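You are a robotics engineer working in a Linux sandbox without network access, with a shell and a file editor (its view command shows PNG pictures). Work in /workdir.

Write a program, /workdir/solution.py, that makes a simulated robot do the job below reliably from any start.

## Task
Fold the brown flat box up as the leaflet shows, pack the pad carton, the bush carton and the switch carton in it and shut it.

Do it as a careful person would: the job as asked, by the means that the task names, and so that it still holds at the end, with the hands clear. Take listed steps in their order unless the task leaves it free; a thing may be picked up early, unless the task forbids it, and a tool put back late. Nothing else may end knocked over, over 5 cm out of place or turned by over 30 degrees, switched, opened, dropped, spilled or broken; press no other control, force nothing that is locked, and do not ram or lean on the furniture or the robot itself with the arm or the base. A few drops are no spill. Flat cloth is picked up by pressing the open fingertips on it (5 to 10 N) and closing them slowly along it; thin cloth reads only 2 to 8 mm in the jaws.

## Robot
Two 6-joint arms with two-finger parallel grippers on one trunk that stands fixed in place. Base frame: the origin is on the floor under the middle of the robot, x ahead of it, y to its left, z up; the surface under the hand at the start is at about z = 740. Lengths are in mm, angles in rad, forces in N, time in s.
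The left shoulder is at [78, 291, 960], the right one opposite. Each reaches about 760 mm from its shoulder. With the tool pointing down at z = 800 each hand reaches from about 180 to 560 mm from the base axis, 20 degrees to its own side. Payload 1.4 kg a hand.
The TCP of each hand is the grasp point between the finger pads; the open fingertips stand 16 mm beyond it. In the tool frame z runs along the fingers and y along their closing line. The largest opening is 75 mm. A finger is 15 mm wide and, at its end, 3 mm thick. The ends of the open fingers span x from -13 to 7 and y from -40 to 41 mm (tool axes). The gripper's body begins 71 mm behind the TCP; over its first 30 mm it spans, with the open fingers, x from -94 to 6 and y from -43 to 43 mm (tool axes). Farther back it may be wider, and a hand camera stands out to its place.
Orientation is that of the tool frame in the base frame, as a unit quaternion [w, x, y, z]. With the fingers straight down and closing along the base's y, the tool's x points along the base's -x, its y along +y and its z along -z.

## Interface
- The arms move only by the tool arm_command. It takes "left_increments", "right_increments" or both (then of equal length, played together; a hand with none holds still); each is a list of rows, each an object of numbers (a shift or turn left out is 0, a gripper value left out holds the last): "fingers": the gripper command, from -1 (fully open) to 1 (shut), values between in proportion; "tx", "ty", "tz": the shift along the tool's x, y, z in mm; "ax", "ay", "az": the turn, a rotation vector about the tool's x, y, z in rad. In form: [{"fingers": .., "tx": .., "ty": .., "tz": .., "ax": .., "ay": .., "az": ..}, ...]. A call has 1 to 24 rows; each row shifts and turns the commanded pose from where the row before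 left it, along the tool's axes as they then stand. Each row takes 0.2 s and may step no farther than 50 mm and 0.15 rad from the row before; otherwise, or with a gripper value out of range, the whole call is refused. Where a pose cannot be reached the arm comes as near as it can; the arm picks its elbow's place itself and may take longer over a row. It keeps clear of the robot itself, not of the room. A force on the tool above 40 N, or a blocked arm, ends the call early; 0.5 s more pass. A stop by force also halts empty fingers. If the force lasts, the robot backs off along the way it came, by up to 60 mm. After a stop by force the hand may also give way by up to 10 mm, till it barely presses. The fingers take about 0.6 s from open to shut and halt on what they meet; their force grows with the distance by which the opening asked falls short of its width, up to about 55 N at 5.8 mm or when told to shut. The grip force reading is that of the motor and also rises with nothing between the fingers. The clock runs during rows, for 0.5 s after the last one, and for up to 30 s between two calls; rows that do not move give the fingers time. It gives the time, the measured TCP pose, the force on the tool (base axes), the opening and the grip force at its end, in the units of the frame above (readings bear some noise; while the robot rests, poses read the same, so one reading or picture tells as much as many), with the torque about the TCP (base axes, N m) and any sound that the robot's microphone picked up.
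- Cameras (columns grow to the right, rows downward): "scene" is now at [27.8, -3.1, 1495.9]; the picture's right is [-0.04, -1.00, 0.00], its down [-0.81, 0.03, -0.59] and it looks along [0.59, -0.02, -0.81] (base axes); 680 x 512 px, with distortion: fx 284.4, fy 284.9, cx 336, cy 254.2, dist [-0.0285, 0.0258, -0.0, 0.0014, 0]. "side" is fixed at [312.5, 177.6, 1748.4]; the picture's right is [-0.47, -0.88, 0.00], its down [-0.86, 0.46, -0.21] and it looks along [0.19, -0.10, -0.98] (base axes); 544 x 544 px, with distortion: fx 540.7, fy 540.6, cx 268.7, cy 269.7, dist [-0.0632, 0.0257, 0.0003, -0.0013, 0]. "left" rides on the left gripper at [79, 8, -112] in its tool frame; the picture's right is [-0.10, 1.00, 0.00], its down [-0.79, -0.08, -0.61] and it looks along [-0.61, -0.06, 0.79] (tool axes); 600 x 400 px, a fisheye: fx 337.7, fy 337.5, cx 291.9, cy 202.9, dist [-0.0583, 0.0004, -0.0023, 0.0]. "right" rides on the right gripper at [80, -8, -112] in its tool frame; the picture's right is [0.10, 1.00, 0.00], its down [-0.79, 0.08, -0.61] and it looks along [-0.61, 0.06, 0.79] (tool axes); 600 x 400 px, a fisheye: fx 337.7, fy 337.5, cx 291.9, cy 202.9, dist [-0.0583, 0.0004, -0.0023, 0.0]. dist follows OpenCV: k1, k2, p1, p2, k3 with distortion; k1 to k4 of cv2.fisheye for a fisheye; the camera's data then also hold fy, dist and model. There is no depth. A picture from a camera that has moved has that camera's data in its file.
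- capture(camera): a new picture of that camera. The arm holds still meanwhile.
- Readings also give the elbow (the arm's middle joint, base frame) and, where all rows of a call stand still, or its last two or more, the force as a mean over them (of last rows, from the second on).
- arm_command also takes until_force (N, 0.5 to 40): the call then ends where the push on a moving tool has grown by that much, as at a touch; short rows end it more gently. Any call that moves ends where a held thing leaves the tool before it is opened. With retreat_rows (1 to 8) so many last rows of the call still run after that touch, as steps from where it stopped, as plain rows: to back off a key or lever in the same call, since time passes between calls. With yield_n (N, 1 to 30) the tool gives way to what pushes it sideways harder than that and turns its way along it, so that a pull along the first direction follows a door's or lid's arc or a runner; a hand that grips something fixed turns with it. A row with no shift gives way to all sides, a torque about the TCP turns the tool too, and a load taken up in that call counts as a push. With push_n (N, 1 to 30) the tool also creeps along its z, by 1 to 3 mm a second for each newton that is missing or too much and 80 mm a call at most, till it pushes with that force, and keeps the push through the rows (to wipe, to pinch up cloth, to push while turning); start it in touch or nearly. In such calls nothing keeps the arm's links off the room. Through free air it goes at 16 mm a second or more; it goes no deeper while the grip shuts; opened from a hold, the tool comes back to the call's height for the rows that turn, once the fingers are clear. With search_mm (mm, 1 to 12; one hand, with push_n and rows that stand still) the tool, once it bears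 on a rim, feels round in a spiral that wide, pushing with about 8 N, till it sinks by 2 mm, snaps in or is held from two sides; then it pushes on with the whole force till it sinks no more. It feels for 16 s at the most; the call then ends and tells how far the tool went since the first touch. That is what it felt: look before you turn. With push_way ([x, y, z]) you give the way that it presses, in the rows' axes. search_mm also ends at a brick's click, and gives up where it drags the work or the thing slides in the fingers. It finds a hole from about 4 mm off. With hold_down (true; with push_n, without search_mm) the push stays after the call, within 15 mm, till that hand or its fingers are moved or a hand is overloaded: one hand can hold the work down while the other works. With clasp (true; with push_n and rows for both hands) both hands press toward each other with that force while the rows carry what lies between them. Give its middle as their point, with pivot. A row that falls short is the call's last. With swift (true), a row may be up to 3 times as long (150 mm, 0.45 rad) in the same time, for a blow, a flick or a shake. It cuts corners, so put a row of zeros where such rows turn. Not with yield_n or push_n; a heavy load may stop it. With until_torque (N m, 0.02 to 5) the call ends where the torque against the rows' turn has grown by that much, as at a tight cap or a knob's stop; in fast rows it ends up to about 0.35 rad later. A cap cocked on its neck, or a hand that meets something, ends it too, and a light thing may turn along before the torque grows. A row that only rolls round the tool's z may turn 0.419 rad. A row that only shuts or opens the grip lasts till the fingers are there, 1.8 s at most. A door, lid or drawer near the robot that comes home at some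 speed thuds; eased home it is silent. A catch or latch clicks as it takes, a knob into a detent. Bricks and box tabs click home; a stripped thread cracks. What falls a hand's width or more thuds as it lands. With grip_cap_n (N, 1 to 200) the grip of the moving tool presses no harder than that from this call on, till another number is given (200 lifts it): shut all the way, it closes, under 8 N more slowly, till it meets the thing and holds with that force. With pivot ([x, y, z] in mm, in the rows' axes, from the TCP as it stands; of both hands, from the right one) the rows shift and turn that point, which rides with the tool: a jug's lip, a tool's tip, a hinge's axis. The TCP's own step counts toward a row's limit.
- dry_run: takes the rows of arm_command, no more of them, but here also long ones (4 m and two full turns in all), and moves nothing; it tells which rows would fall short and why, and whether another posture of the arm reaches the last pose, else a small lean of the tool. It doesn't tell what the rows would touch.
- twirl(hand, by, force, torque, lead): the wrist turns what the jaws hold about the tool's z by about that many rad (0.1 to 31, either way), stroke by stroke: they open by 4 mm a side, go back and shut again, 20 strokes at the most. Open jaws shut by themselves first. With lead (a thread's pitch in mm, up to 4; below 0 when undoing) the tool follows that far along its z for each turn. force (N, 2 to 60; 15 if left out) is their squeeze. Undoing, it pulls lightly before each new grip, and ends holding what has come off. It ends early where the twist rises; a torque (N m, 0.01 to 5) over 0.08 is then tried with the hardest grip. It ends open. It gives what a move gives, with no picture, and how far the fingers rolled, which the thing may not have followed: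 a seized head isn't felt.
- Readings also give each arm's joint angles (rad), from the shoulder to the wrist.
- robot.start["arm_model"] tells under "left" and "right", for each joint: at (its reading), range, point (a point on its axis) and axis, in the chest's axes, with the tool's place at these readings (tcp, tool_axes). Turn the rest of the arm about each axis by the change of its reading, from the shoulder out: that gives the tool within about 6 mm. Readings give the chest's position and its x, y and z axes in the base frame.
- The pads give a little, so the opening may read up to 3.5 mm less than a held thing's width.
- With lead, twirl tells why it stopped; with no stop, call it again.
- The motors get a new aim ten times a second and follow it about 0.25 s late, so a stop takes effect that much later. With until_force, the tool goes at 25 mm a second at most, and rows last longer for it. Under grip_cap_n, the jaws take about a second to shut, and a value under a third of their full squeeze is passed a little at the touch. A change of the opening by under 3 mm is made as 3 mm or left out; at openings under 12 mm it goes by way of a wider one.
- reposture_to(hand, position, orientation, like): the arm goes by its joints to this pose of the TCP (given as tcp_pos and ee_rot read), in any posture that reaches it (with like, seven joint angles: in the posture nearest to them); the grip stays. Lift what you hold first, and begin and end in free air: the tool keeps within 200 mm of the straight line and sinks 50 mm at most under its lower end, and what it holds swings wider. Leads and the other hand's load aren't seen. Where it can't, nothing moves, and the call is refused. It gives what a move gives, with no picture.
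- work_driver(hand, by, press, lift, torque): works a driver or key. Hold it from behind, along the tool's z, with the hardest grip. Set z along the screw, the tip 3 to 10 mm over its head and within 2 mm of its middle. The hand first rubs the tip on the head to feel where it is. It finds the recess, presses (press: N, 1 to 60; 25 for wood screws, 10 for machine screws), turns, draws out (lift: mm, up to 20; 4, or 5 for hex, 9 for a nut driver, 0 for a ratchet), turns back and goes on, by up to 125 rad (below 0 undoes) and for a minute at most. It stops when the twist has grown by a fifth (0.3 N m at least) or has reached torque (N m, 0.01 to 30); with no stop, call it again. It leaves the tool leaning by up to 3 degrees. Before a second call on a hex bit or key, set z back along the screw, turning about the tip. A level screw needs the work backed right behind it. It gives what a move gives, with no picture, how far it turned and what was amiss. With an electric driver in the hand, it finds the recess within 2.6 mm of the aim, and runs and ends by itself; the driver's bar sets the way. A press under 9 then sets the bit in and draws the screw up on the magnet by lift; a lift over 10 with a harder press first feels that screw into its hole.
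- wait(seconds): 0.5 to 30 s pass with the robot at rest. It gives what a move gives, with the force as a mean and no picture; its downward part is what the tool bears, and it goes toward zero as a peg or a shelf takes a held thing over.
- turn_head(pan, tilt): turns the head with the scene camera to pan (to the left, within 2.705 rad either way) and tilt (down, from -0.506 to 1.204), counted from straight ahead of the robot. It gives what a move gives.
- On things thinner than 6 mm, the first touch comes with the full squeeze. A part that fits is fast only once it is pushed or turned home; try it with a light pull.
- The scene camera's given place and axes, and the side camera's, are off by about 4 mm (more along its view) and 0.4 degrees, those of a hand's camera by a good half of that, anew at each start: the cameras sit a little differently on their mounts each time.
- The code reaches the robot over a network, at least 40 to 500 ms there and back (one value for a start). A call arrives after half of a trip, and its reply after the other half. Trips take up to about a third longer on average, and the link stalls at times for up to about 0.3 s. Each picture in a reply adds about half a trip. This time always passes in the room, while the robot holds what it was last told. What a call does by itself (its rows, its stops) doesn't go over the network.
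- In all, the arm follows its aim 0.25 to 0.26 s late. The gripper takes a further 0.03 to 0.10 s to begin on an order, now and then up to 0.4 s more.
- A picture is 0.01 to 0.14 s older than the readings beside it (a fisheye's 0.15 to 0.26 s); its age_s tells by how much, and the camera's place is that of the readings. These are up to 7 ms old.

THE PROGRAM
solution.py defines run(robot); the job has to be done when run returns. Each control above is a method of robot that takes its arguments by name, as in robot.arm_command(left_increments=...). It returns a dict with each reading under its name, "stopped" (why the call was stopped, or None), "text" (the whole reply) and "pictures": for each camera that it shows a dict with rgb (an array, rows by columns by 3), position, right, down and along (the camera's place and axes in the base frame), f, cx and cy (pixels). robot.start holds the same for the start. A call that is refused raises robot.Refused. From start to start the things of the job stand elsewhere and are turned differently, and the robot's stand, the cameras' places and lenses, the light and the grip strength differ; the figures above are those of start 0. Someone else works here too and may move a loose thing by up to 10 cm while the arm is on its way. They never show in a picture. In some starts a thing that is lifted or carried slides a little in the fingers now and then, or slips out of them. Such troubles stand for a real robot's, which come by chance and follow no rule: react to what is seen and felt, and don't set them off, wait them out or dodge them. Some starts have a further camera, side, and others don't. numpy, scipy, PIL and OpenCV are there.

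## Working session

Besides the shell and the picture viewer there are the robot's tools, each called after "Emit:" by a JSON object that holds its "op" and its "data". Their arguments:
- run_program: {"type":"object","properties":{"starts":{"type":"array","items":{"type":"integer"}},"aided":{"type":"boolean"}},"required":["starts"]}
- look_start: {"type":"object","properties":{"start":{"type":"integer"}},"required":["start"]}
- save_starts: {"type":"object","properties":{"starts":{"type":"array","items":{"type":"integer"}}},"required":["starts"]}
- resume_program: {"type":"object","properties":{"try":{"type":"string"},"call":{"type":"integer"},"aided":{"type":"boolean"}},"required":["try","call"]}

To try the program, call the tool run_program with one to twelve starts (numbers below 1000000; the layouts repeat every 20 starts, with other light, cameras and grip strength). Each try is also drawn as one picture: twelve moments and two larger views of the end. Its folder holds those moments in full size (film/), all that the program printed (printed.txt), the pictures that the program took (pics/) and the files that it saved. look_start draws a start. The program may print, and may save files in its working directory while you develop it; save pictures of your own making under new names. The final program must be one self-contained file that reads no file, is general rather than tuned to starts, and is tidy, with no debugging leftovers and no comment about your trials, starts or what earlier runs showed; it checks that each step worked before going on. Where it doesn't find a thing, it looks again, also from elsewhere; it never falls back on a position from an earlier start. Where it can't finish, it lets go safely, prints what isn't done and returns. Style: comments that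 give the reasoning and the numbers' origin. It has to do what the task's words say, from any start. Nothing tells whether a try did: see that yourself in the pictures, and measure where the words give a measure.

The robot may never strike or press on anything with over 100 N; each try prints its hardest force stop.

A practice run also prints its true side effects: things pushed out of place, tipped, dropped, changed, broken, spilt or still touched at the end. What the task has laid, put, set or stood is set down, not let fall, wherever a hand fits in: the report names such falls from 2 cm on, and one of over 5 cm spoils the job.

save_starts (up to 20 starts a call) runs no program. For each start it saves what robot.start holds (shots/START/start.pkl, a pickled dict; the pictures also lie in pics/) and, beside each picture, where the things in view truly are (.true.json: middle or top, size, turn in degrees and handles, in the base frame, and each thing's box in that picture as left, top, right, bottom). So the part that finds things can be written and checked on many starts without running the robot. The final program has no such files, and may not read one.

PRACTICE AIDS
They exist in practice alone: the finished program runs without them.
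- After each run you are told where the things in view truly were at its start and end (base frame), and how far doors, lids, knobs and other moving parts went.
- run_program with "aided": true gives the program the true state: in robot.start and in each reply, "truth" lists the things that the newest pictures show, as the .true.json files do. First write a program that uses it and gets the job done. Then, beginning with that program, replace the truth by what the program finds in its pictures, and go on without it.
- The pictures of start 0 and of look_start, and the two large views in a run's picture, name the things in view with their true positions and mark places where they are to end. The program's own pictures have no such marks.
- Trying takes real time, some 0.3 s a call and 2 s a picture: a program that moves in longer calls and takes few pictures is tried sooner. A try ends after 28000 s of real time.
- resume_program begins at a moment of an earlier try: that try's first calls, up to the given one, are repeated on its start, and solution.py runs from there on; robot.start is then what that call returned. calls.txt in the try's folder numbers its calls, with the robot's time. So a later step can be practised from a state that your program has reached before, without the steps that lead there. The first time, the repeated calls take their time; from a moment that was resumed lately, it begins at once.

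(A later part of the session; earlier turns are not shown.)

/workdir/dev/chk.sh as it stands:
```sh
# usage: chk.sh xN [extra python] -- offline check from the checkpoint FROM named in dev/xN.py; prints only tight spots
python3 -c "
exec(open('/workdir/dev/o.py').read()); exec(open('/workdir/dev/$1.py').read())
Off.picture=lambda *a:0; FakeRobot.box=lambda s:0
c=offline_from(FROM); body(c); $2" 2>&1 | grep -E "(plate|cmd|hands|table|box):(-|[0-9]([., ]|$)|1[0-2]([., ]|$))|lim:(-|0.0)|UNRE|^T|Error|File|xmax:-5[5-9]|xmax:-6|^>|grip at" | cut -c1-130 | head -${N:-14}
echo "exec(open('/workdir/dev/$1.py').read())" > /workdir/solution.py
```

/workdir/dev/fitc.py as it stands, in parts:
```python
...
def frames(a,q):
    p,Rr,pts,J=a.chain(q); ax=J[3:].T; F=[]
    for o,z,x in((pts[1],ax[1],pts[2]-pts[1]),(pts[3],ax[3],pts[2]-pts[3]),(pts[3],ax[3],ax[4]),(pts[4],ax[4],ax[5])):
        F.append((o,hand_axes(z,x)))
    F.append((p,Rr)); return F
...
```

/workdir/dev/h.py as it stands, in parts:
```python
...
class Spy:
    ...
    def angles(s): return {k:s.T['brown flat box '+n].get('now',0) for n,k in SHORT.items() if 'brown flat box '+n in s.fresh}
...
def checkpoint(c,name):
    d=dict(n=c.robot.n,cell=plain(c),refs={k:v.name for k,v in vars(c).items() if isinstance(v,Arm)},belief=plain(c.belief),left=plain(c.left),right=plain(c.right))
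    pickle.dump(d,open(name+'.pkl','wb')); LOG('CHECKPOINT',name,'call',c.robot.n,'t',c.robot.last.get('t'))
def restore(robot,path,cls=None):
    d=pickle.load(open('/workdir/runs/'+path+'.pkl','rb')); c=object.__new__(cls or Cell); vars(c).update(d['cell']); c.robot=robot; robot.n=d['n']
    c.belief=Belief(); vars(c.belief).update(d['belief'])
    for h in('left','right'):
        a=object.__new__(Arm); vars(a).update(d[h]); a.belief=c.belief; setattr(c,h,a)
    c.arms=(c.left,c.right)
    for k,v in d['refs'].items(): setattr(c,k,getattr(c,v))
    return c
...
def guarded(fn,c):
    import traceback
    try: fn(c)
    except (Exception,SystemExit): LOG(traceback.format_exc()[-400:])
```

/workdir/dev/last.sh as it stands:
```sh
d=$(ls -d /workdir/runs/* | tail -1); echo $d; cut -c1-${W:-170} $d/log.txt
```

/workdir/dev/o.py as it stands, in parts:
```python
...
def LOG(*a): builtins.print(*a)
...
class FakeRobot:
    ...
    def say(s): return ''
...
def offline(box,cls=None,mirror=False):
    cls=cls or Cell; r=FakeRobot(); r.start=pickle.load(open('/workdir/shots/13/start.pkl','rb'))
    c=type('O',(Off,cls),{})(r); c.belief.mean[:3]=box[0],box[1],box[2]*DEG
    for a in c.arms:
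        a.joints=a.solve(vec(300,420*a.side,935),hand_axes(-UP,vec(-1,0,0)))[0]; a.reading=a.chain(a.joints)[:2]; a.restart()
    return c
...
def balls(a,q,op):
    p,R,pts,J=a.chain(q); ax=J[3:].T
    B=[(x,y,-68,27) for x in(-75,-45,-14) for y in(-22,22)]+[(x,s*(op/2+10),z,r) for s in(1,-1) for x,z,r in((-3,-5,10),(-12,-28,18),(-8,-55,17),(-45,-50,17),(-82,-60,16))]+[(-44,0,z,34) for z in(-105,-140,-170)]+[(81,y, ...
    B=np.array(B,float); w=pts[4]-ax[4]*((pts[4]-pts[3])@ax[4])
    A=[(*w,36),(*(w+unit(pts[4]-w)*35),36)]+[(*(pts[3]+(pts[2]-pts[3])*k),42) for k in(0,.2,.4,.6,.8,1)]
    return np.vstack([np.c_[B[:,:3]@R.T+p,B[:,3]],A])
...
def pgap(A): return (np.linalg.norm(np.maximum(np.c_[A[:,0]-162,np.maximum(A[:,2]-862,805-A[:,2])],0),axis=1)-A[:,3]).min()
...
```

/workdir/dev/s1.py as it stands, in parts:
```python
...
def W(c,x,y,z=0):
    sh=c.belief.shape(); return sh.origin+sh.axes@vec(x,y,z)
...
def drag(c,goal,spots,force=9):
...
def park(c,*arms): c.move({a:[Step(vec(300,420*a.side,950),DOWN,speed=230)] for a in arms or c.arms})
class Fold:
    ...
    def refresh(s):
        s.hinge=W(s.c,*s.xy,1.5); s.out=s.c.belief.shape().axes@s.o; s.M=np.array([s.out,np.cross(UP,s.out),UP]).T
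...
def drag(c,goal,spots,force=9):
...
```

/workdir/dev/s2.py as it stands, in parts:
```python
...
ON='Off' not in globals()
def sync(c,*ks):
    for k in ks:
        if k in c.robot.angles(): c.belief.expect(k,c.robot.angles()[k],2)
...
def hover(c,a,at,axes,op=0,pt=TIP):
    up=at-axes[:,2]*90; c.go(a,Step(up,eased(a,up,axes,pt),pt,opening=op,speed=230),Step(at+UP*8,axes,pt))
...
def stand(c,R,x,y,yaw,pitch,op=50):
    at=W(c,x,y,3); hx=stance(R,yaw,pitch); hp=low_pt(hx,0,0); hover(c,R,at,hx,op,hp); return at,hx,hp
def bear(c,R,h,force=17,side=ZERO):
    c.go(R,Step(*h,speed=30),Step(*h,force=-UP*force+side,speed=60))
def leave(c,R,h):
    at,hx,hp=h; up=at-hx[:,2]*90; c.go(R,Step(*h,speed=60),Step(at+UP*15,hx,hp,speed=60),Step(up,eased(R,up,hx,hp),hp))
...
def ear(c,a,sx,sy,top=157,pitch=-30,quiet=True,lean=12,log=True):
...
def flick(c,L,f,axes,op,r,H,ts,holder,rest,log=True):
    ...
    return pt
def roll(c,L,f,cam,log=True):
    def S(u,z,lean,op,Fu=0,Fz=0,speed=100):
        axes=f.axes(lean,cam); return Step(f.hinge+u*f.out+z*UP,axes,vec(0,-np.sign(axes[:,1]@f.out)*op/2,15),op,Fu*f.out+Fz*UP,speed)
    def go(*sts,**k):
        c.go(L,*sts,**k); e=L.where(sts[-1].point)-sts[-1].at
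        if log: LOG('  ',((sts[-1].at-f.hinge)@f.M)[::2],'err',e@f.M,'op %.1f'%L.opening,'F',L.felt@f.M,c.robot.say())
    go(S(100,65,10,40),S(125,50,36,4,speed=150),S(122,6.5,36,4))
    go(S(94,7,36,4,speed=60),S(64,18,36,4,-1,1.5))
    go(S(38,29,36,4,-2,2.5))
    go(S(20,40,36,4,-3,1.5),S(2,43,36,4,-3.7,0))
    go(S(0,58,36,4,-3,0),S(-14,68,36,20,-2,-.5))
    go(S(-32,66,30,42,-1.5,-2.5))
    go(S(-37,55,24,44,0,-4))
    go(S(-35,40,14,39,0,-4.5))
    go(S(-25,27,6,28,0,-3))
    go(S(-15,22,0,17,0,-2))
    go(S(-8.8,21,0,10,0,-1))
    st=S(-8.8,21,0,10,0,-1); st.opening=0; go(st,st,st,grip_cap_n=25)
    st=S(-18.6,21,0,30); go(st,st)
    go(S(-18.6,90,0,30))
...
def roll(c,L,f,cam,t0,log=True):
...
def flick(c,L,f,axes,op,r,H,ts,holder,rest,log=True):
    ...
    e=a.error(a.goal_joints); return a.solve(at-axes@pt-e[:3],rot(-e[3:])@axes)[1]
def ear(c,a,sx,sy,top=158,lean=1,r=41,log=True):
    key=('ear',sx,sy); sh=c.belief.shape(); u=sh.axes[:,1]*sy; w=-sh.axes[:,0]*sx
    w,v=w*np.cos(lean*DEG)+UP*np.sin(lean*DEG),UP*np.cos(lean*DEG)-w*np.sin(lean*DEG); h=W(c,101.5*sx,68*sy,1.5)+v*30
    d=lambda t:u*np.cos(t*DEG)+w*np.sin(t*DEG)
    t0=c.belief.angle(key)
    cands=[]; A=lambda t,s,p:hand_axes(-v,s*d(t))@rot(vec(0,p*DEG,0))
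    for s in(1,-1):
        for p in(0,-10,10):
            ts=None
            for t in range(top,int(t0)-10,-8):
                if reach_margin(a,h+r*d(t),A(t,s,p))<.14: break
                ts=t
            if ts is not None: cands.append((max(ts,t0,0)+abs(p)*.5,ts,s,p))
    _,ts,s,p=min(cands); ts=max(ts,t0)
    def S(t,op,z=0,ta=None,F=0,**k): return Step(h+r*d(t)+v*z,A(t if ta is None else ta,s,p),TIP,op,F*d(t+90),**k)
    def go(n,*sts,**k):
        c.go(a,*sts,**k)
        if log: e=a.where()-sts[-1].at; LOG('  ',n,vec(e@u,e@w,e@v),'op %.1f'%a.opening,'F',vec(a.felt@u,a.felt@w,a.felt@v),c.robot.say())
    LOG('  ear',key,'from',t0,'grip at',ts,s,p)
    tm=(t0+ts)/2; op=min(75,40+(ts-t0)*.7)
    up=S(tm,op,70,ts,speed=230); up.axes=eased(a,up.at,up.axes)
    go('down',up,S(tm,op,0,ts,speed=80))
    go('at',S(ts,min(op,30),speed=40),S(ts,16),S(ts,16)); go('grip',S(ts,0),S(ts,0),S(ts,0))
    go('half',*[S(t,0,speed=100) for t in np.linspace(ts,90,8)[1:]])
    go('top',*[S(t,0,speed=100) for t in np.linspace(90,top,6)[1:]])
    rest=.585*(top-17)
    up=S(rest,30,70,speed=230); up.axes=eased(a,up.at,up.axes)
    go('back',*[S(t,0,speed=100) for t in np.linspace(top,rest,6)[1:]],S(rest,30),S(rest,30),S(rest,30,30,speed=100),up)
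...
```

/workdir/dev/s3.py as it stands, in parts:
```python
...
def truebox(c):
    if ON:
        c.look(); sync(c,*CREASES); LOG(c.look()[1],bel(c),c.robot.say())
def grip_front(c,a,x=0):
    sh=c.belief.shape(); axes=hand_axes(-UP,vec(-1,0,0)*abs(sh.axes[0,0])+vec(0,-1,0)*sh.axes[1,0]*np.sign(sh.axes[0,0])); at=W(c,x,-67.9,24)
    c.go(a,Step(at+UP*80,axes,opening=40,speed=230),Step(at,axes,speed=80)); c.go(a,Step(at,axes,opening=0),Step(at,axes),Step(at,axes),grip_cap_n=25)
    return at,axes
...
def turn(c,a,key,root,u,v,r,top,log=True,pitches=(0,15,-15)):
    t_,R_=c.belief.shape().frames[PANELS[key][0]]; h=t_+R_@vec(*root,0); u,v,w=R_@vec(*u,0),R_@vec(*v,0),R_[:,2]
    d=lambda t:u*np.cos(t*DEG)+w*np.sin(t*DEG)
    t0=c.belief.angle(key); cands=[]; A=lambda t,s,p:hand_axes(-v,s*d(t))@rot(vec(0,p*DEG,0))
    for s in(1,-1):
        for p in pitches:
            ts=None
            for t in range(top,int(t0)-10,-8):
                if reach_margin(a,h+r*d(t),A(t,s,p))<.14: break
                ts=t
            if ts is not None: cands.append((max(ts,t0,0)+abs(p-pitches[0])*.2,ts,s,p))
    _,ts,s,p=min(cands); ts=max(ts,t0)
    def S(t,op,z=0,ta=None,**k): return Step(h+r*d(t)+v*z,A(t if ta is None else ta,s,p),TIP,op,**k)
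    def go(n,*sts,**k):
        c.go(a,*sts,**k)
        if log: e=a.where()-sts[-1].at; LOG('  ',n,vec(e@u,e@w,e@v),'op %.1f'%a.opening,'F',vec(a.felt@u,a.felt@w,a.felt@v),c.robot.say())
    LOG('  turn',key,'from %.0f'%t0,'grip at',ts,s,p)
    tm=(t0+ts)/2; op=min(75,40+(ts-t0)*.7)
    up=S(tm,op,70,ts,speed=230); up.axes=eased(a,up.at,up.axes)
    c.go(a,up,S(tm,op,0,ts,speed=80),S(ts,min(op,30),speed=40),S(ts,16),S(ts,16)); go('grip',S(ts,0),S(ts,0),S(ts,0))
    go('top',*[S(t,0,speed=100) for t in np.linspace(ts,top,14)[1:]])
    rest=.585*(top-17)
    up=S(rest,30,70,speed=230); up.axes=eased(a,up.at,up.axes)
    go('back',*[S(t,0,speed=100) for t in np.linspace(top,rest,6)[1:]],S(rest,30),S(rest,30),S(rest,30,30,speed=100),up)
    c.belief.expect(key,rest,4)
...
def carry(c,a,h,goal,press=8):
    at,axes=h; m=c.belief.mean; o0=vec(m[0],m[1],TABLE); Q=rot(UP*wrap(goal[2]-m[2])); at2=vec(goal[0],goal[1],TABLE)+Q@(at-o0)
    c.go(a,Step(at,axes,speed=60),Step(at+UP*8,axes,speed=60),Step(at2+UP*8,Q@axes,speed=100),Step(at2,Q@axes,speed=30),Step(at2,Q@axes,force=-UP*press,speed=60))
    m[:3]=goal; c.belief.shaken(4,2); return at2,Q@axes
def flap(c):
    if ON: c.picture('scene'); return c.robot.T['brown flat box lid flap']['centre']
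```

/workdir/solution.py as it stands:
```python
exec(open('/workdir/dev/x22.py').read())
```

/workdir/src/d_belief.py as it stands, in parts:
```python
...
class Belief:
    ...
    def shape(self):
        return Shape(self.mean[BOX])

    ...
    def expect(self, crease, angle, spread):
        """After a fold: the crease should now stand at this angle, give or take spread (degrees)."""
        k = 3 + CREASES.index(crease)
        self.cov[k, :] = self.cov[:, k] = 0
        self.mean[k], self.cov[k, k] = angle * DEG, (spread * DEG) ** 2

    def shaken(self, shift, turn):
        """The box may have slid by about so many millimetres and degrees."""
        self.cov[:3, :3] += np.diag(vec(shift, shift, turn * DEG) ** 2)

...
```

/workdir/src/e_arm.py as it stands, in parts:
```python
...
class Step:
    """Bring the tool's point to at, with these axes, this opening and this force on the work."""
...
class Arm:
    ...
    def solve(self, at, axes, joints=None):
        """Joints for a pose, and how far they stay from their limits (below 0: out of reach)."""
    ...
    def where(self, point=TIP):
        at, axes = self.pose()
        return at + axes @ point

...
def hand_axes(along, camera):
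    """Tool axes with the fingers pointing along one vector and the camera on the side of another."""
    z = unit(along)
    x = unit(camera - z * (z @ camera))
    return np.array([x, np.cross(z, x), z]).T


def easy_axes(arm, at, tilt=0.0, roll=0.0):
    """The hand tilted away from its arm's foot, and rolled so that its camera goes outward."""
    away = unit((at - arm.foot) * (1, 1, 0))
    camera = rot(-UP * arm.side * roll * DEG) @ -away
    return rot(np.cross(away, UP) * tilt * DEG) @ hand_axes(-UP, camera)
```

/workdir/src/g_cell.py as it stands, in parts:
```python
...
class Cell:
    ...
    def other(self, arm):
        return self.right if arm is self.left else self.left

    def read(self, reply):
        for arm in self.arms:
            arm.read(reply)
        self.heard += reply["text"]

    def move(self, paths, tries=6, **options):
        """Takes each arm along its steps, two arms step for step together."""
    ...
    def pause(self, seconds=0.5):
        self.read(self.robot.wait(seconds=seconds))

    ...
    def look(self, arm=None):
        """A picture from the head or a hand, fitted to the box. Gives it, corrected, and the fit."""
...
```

View /workdir/pics/leaf0.png

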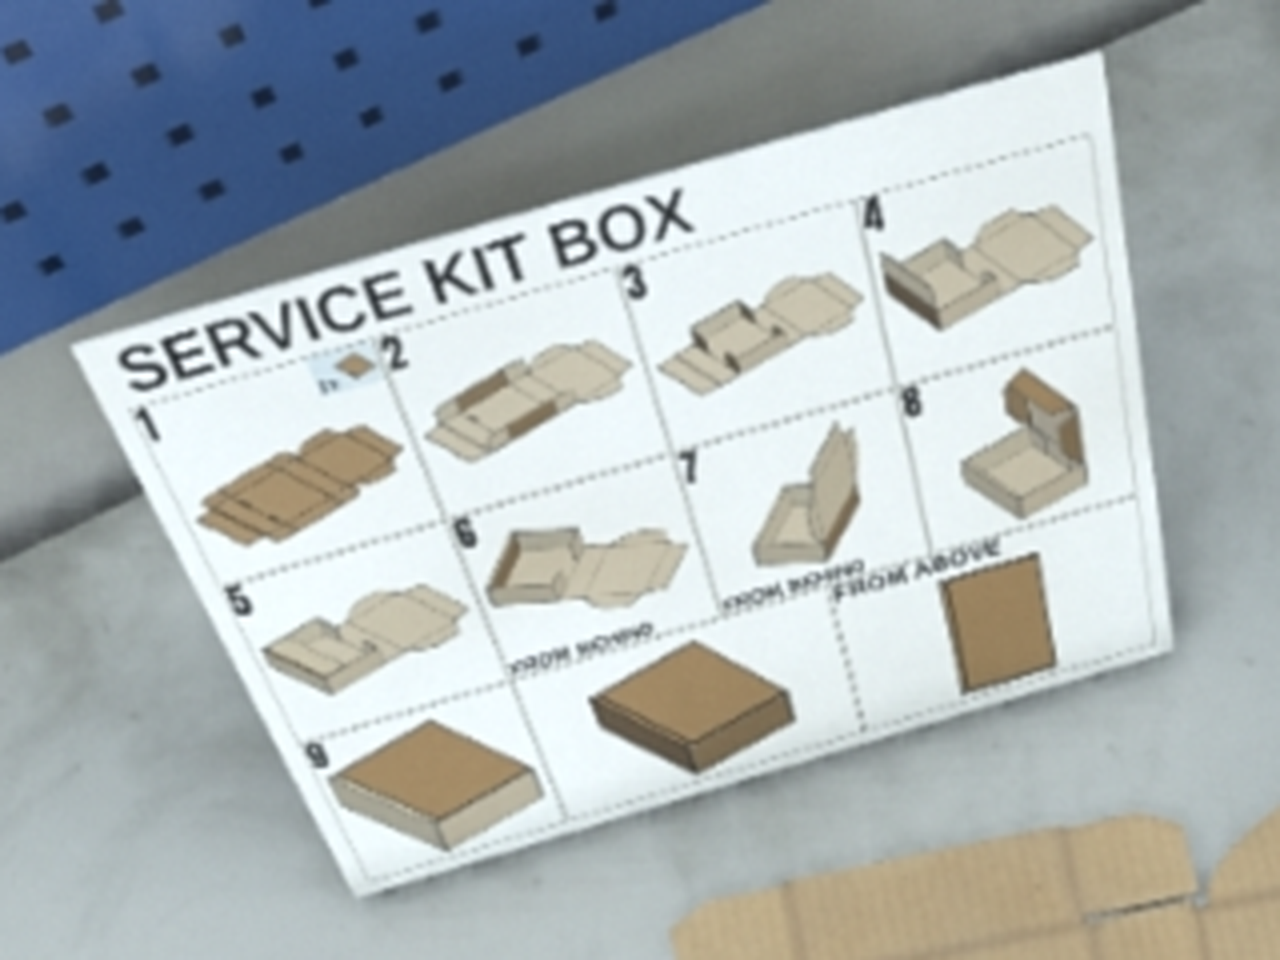

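```bash
cd /workdir && W=200 sh dev/last.sh; ls runs/072*/ runs/072*/film; cat dev/sh.py; cat dev/x5.py dev/x17.py dev/x19.py dev/x20.py dev/x21.py
```

```text
/workdir/runs/072_start13
(172, 246) belief [366.2   2.5 179.7] front=90 top=81 inner=98 s+=92 e++=81 e+-=83 s-=88 e-+=81 e--=83 #221 box [367, 0, 742] 179.0 t0 front=90 top=81 inner=98 e++=81 e-+=81
lifted #224 box [366, 6, 751] 180.0 t5 s+=90 s-=90 [365.0, -271.0, 769.0]
under #226  [ 357.  -291.4  750.1] [366.0, -270.0, 769.0]
down #229 box [368, 3, 742] -180.0 t0  [ 356.4 -292.1  755. ] [368.0, -274.0, 742.0]
(15, 25, 35) #231  [ 359.7 -248.8  851.1] [368.0, -274.0, 742.0]
Traceback (most recent call last):
  File "<string>", line 52, in guarded
  File "<string>", line 4, in body
  File "<string>", line 20, in raise_back
SystemExit

runs/072_start13/:
calls.txt
film
film.png
log.txt
pics
printed.txt
solution.py

runs/072_start13/film:
00_396s.png
01_396s.png
02_396s.png
03_396s.png
04_397s.png
05_404s.png
06_404s.png
07_407s.png
08_409s.png
09_411s.png
10_411s.png
11_411s.png
import sys,glob,numpy as np,cv2
from PIL import Image
cols,sc=int(sys.argv[1]),float(sys.argv[2]); ims=[np.array(Image.open(f).convert('RGB')) for f in sys.argv[3:]]
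h=max(i.shape[0] for i in ims); w=max(i.shape[1] for i in ims); M=np.zeros((h*((len(ims)+cols-1)//cols),w*cols,3),'u1')
for k,i in enumerate(ims):
    i=i.copy(); cv2.putText(i,sys.argv[3+k].split('/')[-1][:-4],(4,22),0,.8,(255,255,0),2); M[k//cols*h:k//cols*h+i.shape[0],k%cols*w:k%cols*w+i.shape[1]]=i
Image.fromarray(cv2.resize(M,None,fx=sc,fy=sc,interpolation=cv2.INTER_AREA)).save('/workdir/pics/m.png')
exec(open('/workdir/dev/h.py').read()); exec(open('/workdir/dev/s1.py').read())
def row(a,p,q):
    (p0,R0),(p1,R1)=p,q; return dict(zip(("tx","ty","tz","ax","ay","az"),np.r_[R0.T@(p1-p0),rotvec(R0.T@R1)].tolist()))
def run(robot):
    robot=Spy(robot); c=Cell(robot); b=c.belief; L,R=c.arms
    c.move({a:[Step(vec(300,420*a.side,950),DOWN,opening=75,speed=230)] for a in c.arms})
    pic=c.picture('scene'); place,score=find_blank(pic); b.mean[:3]=place; b.observe(pic,HEAD,np.kron(np.eye(2),pic.axes),pic.position)
    for a in c.arms:
        for (x,y,z),tilt,roll in (((260,130,880),0,0),((330,170,830),15,80),((400,40,820),20,-30),((300,-60,830),20,-90),((430,110,800),0,90),((300,60,790),10,30),((380,200,800),-10,0)):
            at=vec(x,y*a.side,z)+vec(0,b.mean[1],0)*.5
            c.go(a,Step(at,easy_axes(a,at,tilt,roll),speed=230)); before=a.where(); pic,fit=c.look(a)
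            LOG(a.name,'corr',a.where()-before,fit,b.mean[ARMS[a.name]][6:9])
        park(c,a)
    for k in range(2):
        drag(c,vec(400,30,np.pi),{L:(0,-95),R:(0,150)}); c.look(L); c.look(R); LOG(robot.say(),b.mean[:2],b.mean[2]/DEG)
    park(c); checkpoint(c,'placed')
    rng=np.random.default_rng(0); D=[]
    while len(D)<110:
        p=vec(rng.uniform(270,450),rng.uniform(-120,0),rng.uniform(730,800)); Rr=easy_axes(R,p,rng.uniform(0,25),rng.uniform(-100,100))
        d=rot(UP*rng.uniform(-1.6,1.6))@vec(0,1,0); q=p+d*300+UP*rng.uniform(-30,50); Rl=easy_axes(L,p+d*150,rng.uniform(-5,25),rng.uniform(-100,100))@rot(vec(rng.uniform(-.3,.3),0,0))
        P=[q-d*12*i for i in range(22)]
        if R.solve(p,Rr)[1]<.1 or min(L.solve(P[i],Rl)[1] for i in(0,10,21))<.1 or min(q[0],P[-1][0])<255: continue
        lr=[{},row(L,L.command,(P[0],Rl))]+[row(L,(P[i],Rl),(P[i+1],Rl)) for i in range(21)]; rr=[row(R,R.command,(p,Rr))]+[{}]*22
        try: D.append((p,Rr,P,Rl,robot.dry_run(left_increments=lr,right_increments=rr)['text']))
        except robot.Refused as e: LOG(e); break
    pickle.dump(D,open('dry.pkl','wb')); LOG(D[0][-1][:600])
exec(open('/workdir/dev/s2.py').read())
def body(c):
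    L,R=c.arms
    side(c,-1); drag(c,vec(385,30,np.pi),{L:(0,-155),R:(0,275)}); c.look(L); c.look(R); side(c,1)
    if ON: park(c); c.look(); checkpoint(c,'sides')
FROM='035_start13/far'
def run(robot):
    c=restore(Spy(robot),FROM); guarded(body,c)
exec(open('/workdir/dev/s2.py').read())
def body(c):
    L,R=c.arms
    if ON: c.look(); sync(c,*CREASES); LOG(c.robot.say()); c.belief.expect(('ear',-1,1),-44,2); LOG(c.look()[1],bel(c))
    drag(c,vec(368,0,np.pi),{L:(0,-155),R:(0,275)}); LOG(c.look(L)[1],c.look(R)[1],bel(c),c.robot.say())
    for a,sy in((L,-1),(R,1)):
        o=c.other(a); h=stand(c,o,0,-160 if sy>0 else 200,180+80*sy,12,70); bear(c,o,h,15)
        for sx in(1,-1):
            ear(c,a,sx,sy); c.belief.expect(('ear',sx,sy),83,3); c.belief.shaken(4,1); LOG(c.look(a)[1],bel(c),c.robot.say())
        leave(c,o,h); park(c,a)
    if ON: park(c); c.look(); checkpoint(c,'ears'); LOG(c.robot.say())
FROM='061_start13/sides'
def run(robot):
    c=restore(Spy(robot),FROM); guarded(body,c)
exec(open('/workdir/dev/s2.py').read())
def body(c):
    L,R=c.arms
    cam=vec(-1,0,0); at=W(c,0,30,3); hx=easy_axes(R,at,22,-62); h=at,hx,TIP; hover(c,R,at,hx)
    f=Fold(c,0,-71.5,(0,-1),.3)
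    flick(c,L,f,f.axes(6,cam),40,105.5,4,(6,14,24,32,40,48,55),lambda:bear(c,R,h,16),20,log=True); f.refresh()
    if ON: checkpoint(c,'ff'); LOG(c.robot.say())
    if ON and c.robot.angles()['front']<12: return
    roll(c,L,f,cam,18); leave(c,R,h)
    for k in('front','top','inner'): c.belief.expect(k,90,2)
    if ON: park(c); c.look(); checkpoint(c,'front'); LOG(c.robot.say())
FROM='064_start13/ears'
def run(robot):
    c=restore(Spy(robot),FROM); guarded(body,c)
exec(open('/workdir/dev/s2.py').read())
def body(c):
    L,R=c.arms; cam=vec(-1,0,0)
    at=W(c,0,30,3); hx=easy_axes(R,at,22,-62); h=at,hx,TIP
    f=Fold(c,0,-71.5,(0,-1),.3)
    R.step=Step(*h,force=-UP*16)
    roll(c,L,f,cam,18); leave(c,R,h)
    for k in('front','top','inner'): c.belief.expect(k,90,2)
    if ON: park(c); c.look(); checkpoint(c,'front'); LOG(c.robot.say())
FROM='050_start13/ff'
def run(robot):
    c=restore(Spy(robot),FROM); guarded(body,c)
```

```bash
cd /workdir && cat >> dev/s3.py <<'EOF'
def raise_back(c,L,R,h,top=20):
    at,axes=h; f=Fold(c,0,71.5,(0,1),.5); cam=vec(-1,0,0); Rr=226.5
    piv=W(c,0,-73,0); Q=rot(f.M[:,1]*-9*DEG)
    c.go(L,Step(piv+Q@(at-piv)+UP*6,Q@axes,speed=40)); LOG('lifted',c.robot.say(),flap(c))
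    def S(u,z,lean,Fu=0,Fz=0,speed=150): return Step(f.hinge+u*f.out+z*UP,f.axes(lean,cam),TIP,0,Fu*f.out+Fz*UP,speed)
    c.go(R,S(Rr+25,80,30,speed=230),S(Rr+15,10,45),S(Rr-48,10,45,speed=60)); LOG('under',c.robot.say(),R.where(),flap(c))
    def E(t,lid,F=.7):
        p=51*f.rad(t)+135*f.rad(t+lid); return S(p@f.out,p[2],np.interp(t,(30,80),(45,25)),F*f.tan(t+lid)@f.out,F*f.tan(t+lid)[2])
    c.move({R:[E(5,0),E(5,0)],L:[Step(at,axes,speed=30),Step(at,axes,force=-UP*8,speed=60)]}); LOG('down',c.robot.say(),R.where(),flap(c))
    for ts in(((15,5),(25,10),(40,13)),((55,13),(70,13),(80,13)),((90,13),(90,top))):
        c.go(R,*[E(*t) for t in ts]); LOG(ts,c.robot.say(),R.where()-E(*ts[-1]).at)
        if ON and c.robot.angles()['back']<5: raise SystemExit
    c.go(R,*[E(t,0,0) for t in(85,70,55,42,36)],S(Rr*.74+50,Rr*.67,35)); LOG('rest',c.robot.say())
    c.belief.expect('back',46,5); c.belief.expect('lid',3,3)
EOF
sh dev/chk.sh x22
```

```text
   0 grip_front box:10.3,mid+,front
   1 grip_front box:0.6,mid+,top
   2 raise_back box:6.0,mid+,top
   4 raise_back box:0.6,mid+,top
   10 carry box:0.6,mid+,top xmax:-526
  turn ('wing', 1) from 1 grip at 0.5728804980577489 -1 0
   11 turn plate:4.3,mid+,plate box:5.6,mid-,w+
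   12 go plate:10.4,body,plate box:-0.9,mid+,w+
   13 go plate:15.9,body,plate box:-12.3,body,flap
   14 go plate:22.8,cam,plate box:-10.9,body,flap
  turn ('wing', -1) from -0 grip at -0.3865090510366376 -1 0
   15 turn box:7.7,mid+,w-
   16 go box:7.7,mid+,w-
   17 go box:-13.1,body,flap
```

Emit:
{"op": "resume_program", "data": {"try": "069_start13", "call": 219, "aided": true}}

```text
start 13: the program ran to its end; ended at 411 s after 11 calls; force stops 0; side effects: kit box front is still touched; kit box inner is still touched; kit box flap is still touched; picture: runs/073_start13/film.png
truly, at the start (base frame, mm): brown flat box middle [374.0, 34.0, 741.0], turned 172.0 degrees; pad carton middle [377.0, 341.0, 748.0], turned -11.0 degrees; brown flat box inside top [374.0, 32.0, 743.0], turned 172.0 degrees; bush carton middle [601.0, -307.0, 750.0], turned 54.0 degrees; switch carton middle [410.0, -372.0, 751.0], turned -56.0 degrees; brown flat box lid flap middle [335.0, -240.0, 741.0], turned to 0.0 degrees (shut 90.0, open 0.0); brown flat box lid middle [348.0, -153.0, 741.0], turned to -0.0 degrees (shut 90.0, open 0.0); brown flat box right side middle [248.0, 52.0, 741.0], turned to 0.0 degrees (shut 90.0, open 0.0); brown flat box right lid wing middle [232.0, -140.0, 741.0], turned to 0.0 degrees (shut 90.0, open 0.0); brown flat box right front ear middle [262.0, 148.0, 741.0], turned to -0.0 degrees (shut 90.0, open 0.0); brown flat box left lid wing middle [462.0, -173.0, 741.0], turned to 0.0 degrees (shut 90.0, open 0.0); brown flat box right back ear middle [235.0, -44.0, 741.0], turned to 0.0 degrees (shut 90.0, open 0.0); brown flat box back wall middle [360.0, -62.0, 741.0], turned to -0.0 degrees (shut 90.0,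 open 0.0); brown flat box front wall middle [388.0, 130.0, 741.0], turned to -0.0 degrees (shut 90.0, open 0.0); brown flat box wall top middle [392.0, 159.0, 741.0], turned to -0.0 degrees (shut 90.0, open 0.0); brown flat box inner wall middle [396.0, 187.0, 741.0], turned to -0.0 degrees (shut 90.0, open 0.0)
truly, at the end (base frame, mm): brown flat box middle [369.0, 11.0, 742.0], turned -180.0 degrees; pad carton middle [377.0, 341.0, 748.0], turned -11.0 degrees; brown flat box inside top [369.0, 9.0, 743.0], turned -180.0 degrees; bush carton middle [601.0, -307.0, 750.0], turned 54.0 degrees; switch carton middle [410.0, -372.0, 751.0], turned -56.0 degrees; brown flat box inner wall middle [369.0, 76.0, 768.0], turned to 98.4 degrees (shut 90.0, open 0.0); brown flat box front wall middle [369.0, 82.0, 767.0], turned to 90.5 degrees (shut 90.0, open 0.0); brown flat box lid flap middle [369.0, -193.0, 888.0], turned to 3.6 degrees (shut 90.0, open 0.0); brown flat box wall top middle [369.0, 78.0, 793.0], turned to 82.1 degrees (shut 90.0, open 0.0); brown flat box right front ear middle [296.0, 79.0, 767.0], turned to 90.0 degrees (shut 90.0, open 0.0); brown flat box lid middle [369.0, -146.0, 814.0], turned to 38.5 degrees (shut 90.0, open 0.0); brown flat box right side middle [267.0, 11.0, 767.0], turned to 89.8 degrees (shut 90.0, open 0.0); brown flat box left side middle [470.0, 11.0, 767.0], turned to 89.8 degrees (shut 90.0, open 0.0); brown flat box right lid wing middle [252.0, -148.0, 817.0], turned to 0.2 degrees (shut 90.0, open 0.0); brown flat box left lid wing middle [485.0, -148.0, 817.0], turned to 0.2 degrees (shut 90.0, open 0.0); brown flat box right back ear middle [295.0, -62.0, 768.0], turned to 81.5 degrees (shut 90.0, open 0.0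)
truly, parts that move: brown flat box lid flap turns from 90 (shut) to 0 (open) degrees: 0 at the start, 0 to 3.6 on the way, 3.6 at the end; brown flat box lid turns from 90 (shut) to 0 (open) degrees: -0 at the start, -0.2 to 38.5 on the way, 38.5 at the end; brown flat box right side turns from 90 (shut) to 0 (open) degrees: 0 at the start, 0 to 89.9 on the way, 89.8 at the end; brown flat box right lid wing turns from 90 (shut) to 0 (open) degrees: 0 at the start, 0 to 0.2 on the way, 0.2 at the end; brown flat box right front ear turns from 90 (shut) to 0 (open) degrees: -0 at the start, -0 to 90 on the way, 90 at the end; brown flat box left lid wing turns from 90 (shut) to 0 (open) degrees: 0 at the start, 0 to 0.2 on the way, 0.2 at the end; brown flat box right back ear turns from 90 (shut) to 0 (open) degrees: 0 at the start, 0 to 81.5 on the way, 81.5 at the end; brown flat box back wall turns from 90 (shut) to 0 (open) degrees: -0 at the start, -1.2 to -0 on the way, -1.2 at the end
```

```bash
cd /workdir && W=200 sh dev/last.sh
```

```text
/workdir/runs/073_start13
(167, 245) belief [366.2   2.5 179.7] front=90 top=81 inner=98 s+=92 e++=81 e+-=83 s-=88 e-+=81 e--=83 #221 box [367, 0, 742] 179.0 t0 front=90 top=81 inner=98 e++=81 e-+=81
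lifted #224 box [368, 7, 752] -180.0 t7 s+=90 s-=90 [368.0, -268.0, 783.0]
under #226 box [369, 15, 750] -180.0 t6  [ 360.8 -261.1  749.6] [370.0, -260.0, 781.0]
down #228 box [369, 11, 741] 180.0 t0 lid=7 [ 359.  -263.1  758.3] [369.0, -261.0, 786.0]
((15, 5), (25, 10), (40, 13)) #230 box [369, 11, 742] -180.0 t0 lid=38 flap=4 [-6.1 -2.3 -1.2]
Traceback (most recent call last):
  File "<string>", line 52, in guarded
  File "<string>", line 4, in body
  File "<string>", line 66, in raise_back
KeyError: 'back'
```

```bash
cd /workdir && python3 - <<'EOF'
s=open('dev/s2.py').read()
i=s.rindex("def ear(c,a,sx,sy,top=158")
j=s.index("def roll",i)
e=s[i:j].replace("top=158","top=166").replace("    rest=.585*(top-17)\n","    c.pause(6); rest=.585*(top-17)+3\n")
open('dev/s3.py','a').write(e)
EOF
cat > dev/x23.py <<'EOF'
exec(open('/workdir/dev/s3.py').read())
def body(c):
    L,R=c.arms
    if ON: c.look(); sync(c,*CREASES); LOG(c.robot.say()); c.belief.expect(('ear',-1,1),-44,2); c.look()
    drag(c,vec(368,0,np.pi),{L:(0,-155),R:(0,275)}); c.look(L); c.look(R)
    for a,sy in((L,-1),(R,1)):
        o=c.other(a); h=stand(c,o,0,-160 if sy>0 else 200,180+80*sy,12,70); bear(c,o,h,15)
        for sx in(1,-1):
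            ear(c,a,sx,sy,log=False); c.belief.expect(('ear',sx,sy),88,3); c.belief.shaken(4,1); LOG(c.look(a)[1],c.robot.say())
        leave(c,o,h); park(c,a)
    if ON: park(c); c.look(); checkpoint(c,'ears'); LOG(c.robot.say())
    cam=vec(-1,0,0); at=W(c,0,30,3); hx=easy_axes(R,at,22,-62); h=at,hx,TIP; hover(c,R,at,hx)
    f=Fold(c,0,-71.5,(0,-1),.3)
    flick(c,L,f,f.axes(6,cam),40,105.5,4,(6,14,24,32,40,48,55),lambda:bear(c,R,h,16),20,log=False); f.refresh()
    if ON and c.robot.angles()['front']<12: return
    roll(c,L,f,cam,18,log=False); leave(c,R,h)
    for k in('front','top','inner'): c.belief.expect(k,90,2)
    if ON: park(c); truebox(c); checkpoint(c,'front')
    h=grip_front(c,L); raise_back(c,L,R,h); park(c,R); c.h=carry(c,L,h,vec(410,80,150*DEG))
    if ON: truebox(c); checkpoint(c,'back')
FROM='061_start13/sides'
def run(robot):
    c=restore(Spy(robot),FROM); guarded(body,c)
EOF
sed -i "s/if ON and c.robot.angles()\['back'\]<5: raise SystemExit/pass/" dev/s3.py; sh dev/chk.sh x23
```

```text
  ear ('ear', 1, -1) from -10.0 grip at 14 -1 10
   6 go lim:0.23,l box:10.0,mid+,e+-
   7 go lim:0.23,l box:10.6,mid+,e+-
   9 go hands:36.6,body,cam cmd:54 box:7.8,mid-,s+
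   10 go hands:36.7,body,cam cmd:51 box:11.1,mid-,s+
  ear ('ear', -1, -1) from -10.95582078006103 grip at -10.95582078006103 1 0
   12 go box:10.4,mid+,s-
   13 go box:10.2,mid-,s-
   14 go box:9.9,mid-,s-
   15 go lim:0.19,l hands:47.8,cam,cam box:9.9,mid+,s-
   16 go lim:0.28,l hands:49.8,cam,cam box:9.9,mid+,s-
  ear ('ear', 1, 1) from -10.0 grip at 6 -1 10
   22 go lim:0.16,r box:10.4,mid-,e++
   23 go lim:0.16,r box:9.3,mid-,e++
```

Emit:
{"op": "resume_program", "data": {"try": "061_start13", "call": 125, "aided": true}}

```text
start 13: the program ran to its end; ended at 456 s after 119 calls; force stops 0; side effects: kit box front is still touched; kit box inner is still touched; picture: runs/074_start13/film.png
truly, at the start (base frame, mm): brown flat box middle [374.0, 34.0, 741.0], turned 172.0 degrees; pad carton middle [377.0, 341.0, 748.0], turned -11.0 degrees; brown flat box inside top [374.0, 32.0, 743.0], turned 172.0 degrees; bush carton middle [601.0, -307.0, 750.0], turned 54.0 degrees; switch carton middle [410.0, -372.0, 751.0], turned -56.0 degrees; brown flat box lid flap middle [335.0, -240.0, 741.0], turned to 0.0 degrees (shut 90.0, open 0.0); brown flat box lid middle [348.0, -153.0, 741.0], turned to -0.0 degrees (shut 90.0, open 0.0); brown flat box right side middle [248.0, 52.0, 741.0], turned to 0.0 degrees (shut 90.0, open 0.0); brown flat box right lid wing middle [232.0, -140.0, 741.0], turned to 0.0 degrees (shut 90.0, open 0.0); brown flat box right front ear middle [262.0, 148.0, 741.0], turned to -0.0 degrees (shut 90.0, open 0.0); brown flat box left lid wing middle [462.0, -173.0, 741.0], turned to 0.0 degrees (shut 90.0, open 0.0); brown flat box right back ear middle [235.0, -44.0, 741.0], turned to 0.0 degrees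 (shut 90.0, open 0.0); brown flat box back wall middle [360.0, -62.0, 741.0], turned to -0.0 degrees (shut 90.0, open 0.0); brown flat box front wall middle [388.0, 130.0, 741.0], turned to -0.0 degrees (shut 90.0, open 0.0); brown flat box wall top middle [392.0, 159.0, 741.0], turned to -0.0 degrees (shut 90.0, open 0.0); brown flat box inner wall middle [396.0, 187.0, 741.0], turned to -0.0 degrees (shut 90.0, open 0.0)
truly, at the end (base frame, mm): brown flat box middle [412.0, 75.0, 741.0], turned 150.0 degrees; pad carton middle [377.0, 341.0, 748.0], turned -11.0 degrees; brown flat box inside top [411.0, 74.0, 743.0], turned 150.0 degrees; bush carton middle [601.0, -307.0, 750.0], turned 54.0 degrees; switch carton middle [410.0, -372.0, 751.0], turned -56.0 degrees; brown flat box inner wall middle [444.0, 132.0, 768.0], turned to 98.4 degrees (shut 90.0, open 0.0); brown flat box front wall middle [448.0, 138.0, 767.0], turned to 89.8 degrees (shut 90.0, open 0.0); brown flat box wall top middle [446.0, 135.0, 793.0], turned to 82.1 degrees (shut 90.0, open 0.0); brown flat box left front ear middle [509.0, 99.0, 767.0], turned to 89.6 degrees (shut 90.0, open 0.0); brown flat box right front ear middle [383.0, 170.0, 767.0], turned to 89.6 degrees (shut 90.0, open 0.0); brown flat box left side middle [500.0, 25.0, 767.0], turned to 90.5 degrees (shut 90.0, open 0.0); brown flat box right side middle [324.0, 125.0, 767.0], turned to 90.7 degrees (shut 90.0, open 0.0); brown flat box right back ear middle [316.0, 52.0, 767.0], turned to 91.6 degrees (shut 90.0, open 0.0); brown flat box left back ear middle [442.0, -20.0, 767.0], turned to 90.1 degrees (shut 90.0, open 0.0); brown flat box back wall middle [366.0, -6.0, 755.0], turned to 31.2 degrees (shut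 90.0, open 0.0); brown flat box lid middle [328.0, -73.0, 805.0], turned to 2.9 degrees (shut 90.0, open 0.0)
truly, parts that move: brown flat box lid flap turns from 90 (shut) to 0 (open) degrees: 0 at the start, -0.1 to 3.5 on the way, 1.4 at the end; brown flat box lid turns from 90 (shut) to 0 (open) degrees: -0 at the start, -0.1 to 18.6 on the way, 2.9 at the end; brown flat box right side turns from 90 (shut) to 0 (open) degrees: 0 at the start, 0 to 93.3 on the way, 90.7 at the end; brown flat box right lid wing turns from 90 (shut) to 0 (open) degrees: 0 at the start, 0 to 0.2 on the way, 0.2 at the end; brown flat box right front ear turns from 90 (shut) to 0 (open) degrees: -0 at the start, -32.7 to 166.1 on the way, 89.6 at the end; brown flat box left lid wing turns from 90 (shut) to 0 (open) degrees: 0 at the start, 0 to 0.2 on the way, 0.2 at the end; brown flat box right back ear turns from 90 (shut) to 0 (open) degrees: 0 at the start, -32.7 to 165.4 on the way, 91.6 at the end; brown flat box back wall turns from 90 (shut) to 0 (open) degrees: -0 at the start, -6.9 to 36.1 on the way, 31.2 at the end
```

```bash
cd /workdir && W=200 sh dev/last.sh
```

```text
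/workdir/runs/074_start13
#126 box [387, 30, 742] 180.0 t0 e++=-33 e+-=-33 e--=-44
   drag [-3.8 -2.1 -0. ] [-7.6 -3.5 -0. ]
   drag [-3.5 -1.4 -0. ] [-5.6 -2.3 -0. ]
   drag [-3.1 -0.4 -0. ] [-4.6 -1.8 -0. ]
   drag [-3.3 -0.2 -0. ] [-4.4 -1.7 -0. ]
  ear ('ear', 1, -1) from -32.771636099264036 grip at 14 -1 0
(103, 172) #147 box [370, 1, 742] 180.0 t0 s+=89 e+-=93
  ear ('ear', -1, -1) from -44.287624282634646 grip at -44.287624282634646 1 0
(108, 192) #157 box [370, 2, 742] 180.0 t0 s-=86 e--=91
  ear ('ear', 1, 1) from -32.84727359057616 grip at 14 -1 0
(130, 217) #169 box [369, 2, 742] 179.0 t0 e++=92
  ear ('ear', -1, 1) from -44.037223156124455 grip at -42 1 0
(80, 170) #179 box [366, 2, 742] 179.0 t0 s-=90 e-+=91
CHECKPOINT ears call 183 t None
#183 
   touch z 0.1 lag 2.1 F [0.  0.4 8. ] -> -0.3
   H [104.    1.   -0.4] F [ 4.6  1.8 -0.2] #189 box [366, 1, 741] 179.0 t0 
   down [105.2   3.8  36.1] F [-0.4 -2.6 -0.3] #197 front=19
(141, 239) belief [363.4   3.9 178.6] front=90 top=78 inner=101 s+=92 e++=92 e+-=90 s-=88 e-+=88 e--=90 #228 box [362, 3, 741] 178.0 t0 front=90 top=78 inner=101 e+-=90 e--=90
CHECKPOINT front call 228 t None
lifted #231 box [361, 3, 754] 179.0 t8 s+=91 [355.0, -272.0, 789.0]
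under #233 box [364, 12, 751] 179.0 t7  [ 355.2 -259.6  751.1] [359.0, -262.0, 788.0]
   ! 235 heard: click, click
down #235 box [364, 7, 742] 179.0 t0 lid=8 [ 353.5 -261.5  758.7] [358.0, -263.0, 793.0]
((15, 5), (25, 10), (40, 13)) #237 box [364, 7, 742] 179.0 t1 top=80 lid=15 flap=4 [-3.6 -3.  -0.5]
((55, 13), (70, 13), (80, 13)) #238 box [364, 7, 742] 179.0 t0 lid=11 flap=2 [-3.5  0.2 -1.8]
((90, 13), (90, 20)) #239 box [364, 7, 741] 179.0 t0 lid=19 [-3.4 -0.5 -1.1]
rest #240 back=36
(100, 203) belief [410.1  76.9 150.6] front=90 top=82 inner=98 back=31 lid=3 s+=91 e++=92 e+-=90 s-=90 e-+=90 e--=90 #244 box [412, 75, 741] 150.0 t0 top=82 inner=98 back=31 lid=3
CHECKPOINT back call 244 t None
```

```bash
cd /workdir && cat > dev/t.py <<'EOF'
exec(open('/workdir/dev/o.py').read()); exec(open('/workdir/dev/s3.py').read())
c=offline((368,0,180)); L,R=c.arms
LOG(R.limits.T.round(2).tolist())
def marg(a,at,ax):
    q,m=a.solve(at-ax@TIP,ax); return (m if pgap(balls(a,q,10))>12 else -2),q
for k,v in (('back',31),('lid',3),('front',90),('top',90),('inner',90)): c.belief.expect(k,v,1)
for x,y,yaw in ((368,0,180),(368,60,180),(400,60,180),(400,60,165),(400,120,165),(420,60,150),(420,120,150),(368,-40,195),(368,40,195)):
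    c.belief.mean[:3]=x,y,yaw*DEG; t_,R_=c.belief.shape().frames['lid']; out=[]
    for sx in(1,-1):
        h=t_+R_@vec(97*sx,222,0); u,v,w=R_[:,0]*sx,R_[:,1],R_[:,2]; d=lambda t:u*np.cos(t*DEG)+w*np.sin(t*DEG)
        for s in(1,-1):
            out.append(''.join('#' if m>.14 else '+' if m>0 else 'p' if m==-2 else '.' for m in (marg(R,h+31*d(t),hand_axes(-v,s*d(t)))[0] for t in range(0,170,15))))
    LOG(x,y,yaw,*out)
    sh=c.belief.shape(); f=Fold(c,0,71.5,(0,1),1); out=[]
    for cam in(1,-1):
      for psi in (0,25):
        o=''
        for ph in range(35,180,15):
            lam=np.interp(ph,(35,100),(34,20)); H2=f.hinge+51*f.rad(lam-3)+133*f.rad(lam); ax=hand_axes(-f.rad(ph)*np.cos(psi*DEG)-sh.axes[:,0]*np.sin(psi*DEG),sh.axes[:,0]*cam)
            m=marg(R,H2+22*f.rad(ph),ax)[0]; o+='#' if m>.14 else '+' if m>0 else 'p' if m==-2 else '.'
        out.append(o)
    LOG('          flap',*out)
EOF
python3 dev/t.py
```

```text
[[-2.58, -1.54, 0.03, -1.54, 0.03, -2.06], [3.02, 2.06, 3.05, 1.54, 3.11, 2.06]]
368 0 180 p#########.. ppp..####### ....######## ########....
          flap ########.. #########. ........+. ..........
368 60 180 p#######.... ppp######### .....####### #########...
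          flap #######... ########+. .......... ........+.
400 60 180 ########.... pp.+######## .....####### #########...
          flap #######... ########+. .......... .........p
400 60 165 p++++..ppppp pppp+###pppp ......+##### ##########+.
          flap ######+... ########.. ......+... ......+#.p
400 120 165 p##+...ppppp pppp####pppp .......+#### ###########+
          flap ######.... #######... .....++... ++++++#+..
420 60 150 pppppppppppp pppppppppppp ........#### ############
          flap ######+... p+#####... p+++##+... pppp###+.p
420 120 150 pppppppppppp pppppppppppp +........### ############
          flap ######.... p#####+... p#####.... pppp##+.pp
368 -40 195 ###########+ .......+#### ............ ............
          flap .+#######. #########+ .......... ..........
368 40 195 ##########+. ......###### ....#.++++++ .....+#+....
          flap +#######.. ########## .......... ..........
```

```bash
cd /workdir && cat > dev/t.py <<'EOF'
exec(open('/workdir/dev/o.py').read()); exec(open('/workdir/dev/s3.py').read())
c=offline((368,0,180)); L,R=c.arms
for k,v in (('back',31),('lid',3),('front',90),('top',90),('inner',90)): c.belief.expect(k,v,1)
def path(a,poses):
    q=None; m=9; g=99; xm=0
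    for at,ax in poses:
        q,mm=a.solve(at-ax@TIP,ax,q); m=min(m,mm)
        if m<.05: return m,0,0
        B=balls(a,q,10); g=min(g,pgap(B)); xm=max(xm,(B[:,0]+B[:,3]-.25*(B[:,2]-740)).max())
    return m,g,xm
res={1:[],-1:[]}
for x in(380,400,420):
  for y in(-80,-40,0,40,80,120):
    for yaw in(160,170,180,190,200):
        c.belief.mean[:3]=x,y,yaw*DEG; sh=c.belief.shape(); t_,R_=sh.frames['lid']
        mh=L.solve(W(c,0,-68,39),hand_axes(-UP,sh.axes[:,0]))[1]
        if mh<.15: continue
        for sx in(1,-1):
            h=t_+R_@vec(97*sx,222,0); u,v,w=R_[:,0]*sx,R_[:,1],R_[:,2]; d=lambda t:u*np.cos(t*DEG)+w*np.sin(t*DEG)
            for s in(1,-1):
                m,g,xm=path(R,[(h+31*d(t)+v*z,hand_axes(-v,s*d(t))) for t,z in((-3,50),(-3,0),(40,0),(85,50),(125,0),(163,0))])
                if m>.1 and g>15: res[sx].append((round(m,2),x,y,yaw,s,round(g),round(xm),round(mh,2)))
for sx in res: LOG(sx,len(res[sx]),sorted(res[sx])[::-1][:12])
EOF
python3 dev/t.py
```

```text
1 0 []
-1 3 [(np.float64(0.24), 380, 120, 160, -1, 93, 475, np.float64(0.79)), (np.float64(0.21), 400, 120, 160, -1, 99, 495, np.float64(0.73)), (np.float64(0.19), 420, 120, 160, -1, 99, 515, np.float64(0.67))]
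```

```bash
cd /workdir && python3 - <<'EOF'
s=open('dev/t.py').read()
i=s.index("res={1")
body=s[i:].replace("[:12]","[:5]").replace("round(m,2)","float(round(m,2))").replace("round(mh,2)","float(round(mh,2))").replace("    for yaw in(160,170,180,190,200)","    for yaw in(160,180,200)")
body+="LOG('both',sorted([(min(a[0],b[0]),a[1:4]) for a in res[1] for b in res[-1] if a[1:4]==b[1:4]])[::-1][:6])\n"
open('dev/t.py','w').write(s[:i]+"for be,li in((35,17),(37,26),(39,34)):\n"+"".join("  "+l+"\n" for l in ("c.belief.expect('back',be,1); c.belief.expect('lid',li,1); LOG(be,li)\n"+body).splitlines()))
EOF
python3 dev/t.py
```

```text
35 17
1 0 []
-1 4 [(0.24, 380, 120, 160, -1, 99, 480, 0.79), (0.21, 400, 120, 160, -1, 99, 500, 0.73), (0.18, 420, 120, 160, -1, 99, 520, 0.67), (0.12, 380, 80, 160, -1, 99, 480, 0.75)]
both []
37 26
1 11 [(0.49, 380, 120, 160, -1, 18, 304, 0.79), (0.44, 380, 80, 160, -1, 18, 304, 0.75), (0.42, 400, 120, 160, -1, 32, 324, 0.73), (0.37, 380, 40, 160, -1, 18, 304, 0.69), (0.36, 420, 120, 160, -1, 33, 344, 0.67)]
-1 6 [(0.27, 380, 120, 160, -1, 99, 486, 0.79), (0.23, 400, 120, 160, -1, 99, 506, 0.73), (0.2, 420, 120, 160, -1, 99, 526, 0.67), (0.17, 380, 80, 160, -1, 99, 486, 0.75), (0.14, 400, 80, 160, -1, 99, 506, 0.69)]
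both [(0.27, (380, 120, 160)), (0.23, (400, 120, 160)), (0.2, (420, 120, 160)), (0.17, (380, 80, 160)), (0.14, (400, 80, 160)), (0.11, (420, 80, 160))]
39 34
1 13 [(0.48, 380, 120, 160, -1, 34, 311, 0.79), (0.44, 380, 80, 160, -1, 34, 311, 0.75), (0.42, 400, 120, 160, -1, 47, 331, 0.73), (0.38, 380, 40, 160, -1, 34, 311, 0.69), (0.37, 400, 80, 160, -1, 47, 331, 0.69)]
-1 7 [(0.3, 380, 120, 160, -1, 99, 495, 0.79), (0.27, 400, 120, 160, -1, 99, 515, 0.73), (0.24, 420, 120, 160, -1, 99, 535, 0.67), (0.22, 380, 80, 160, -1, 99, 495, 0.75), (0.19, 400, 80, 160, -1, 99, 515, 0.69)]
both [(0.3, (380, 120, 160)), (0.27, (400, 120, 160)), (0.24, (420, 120, 160)), (0.22, (380, 80, 160)), (0.19, (400, 80, 160)), (0.16, (420, 80, 160))]
```

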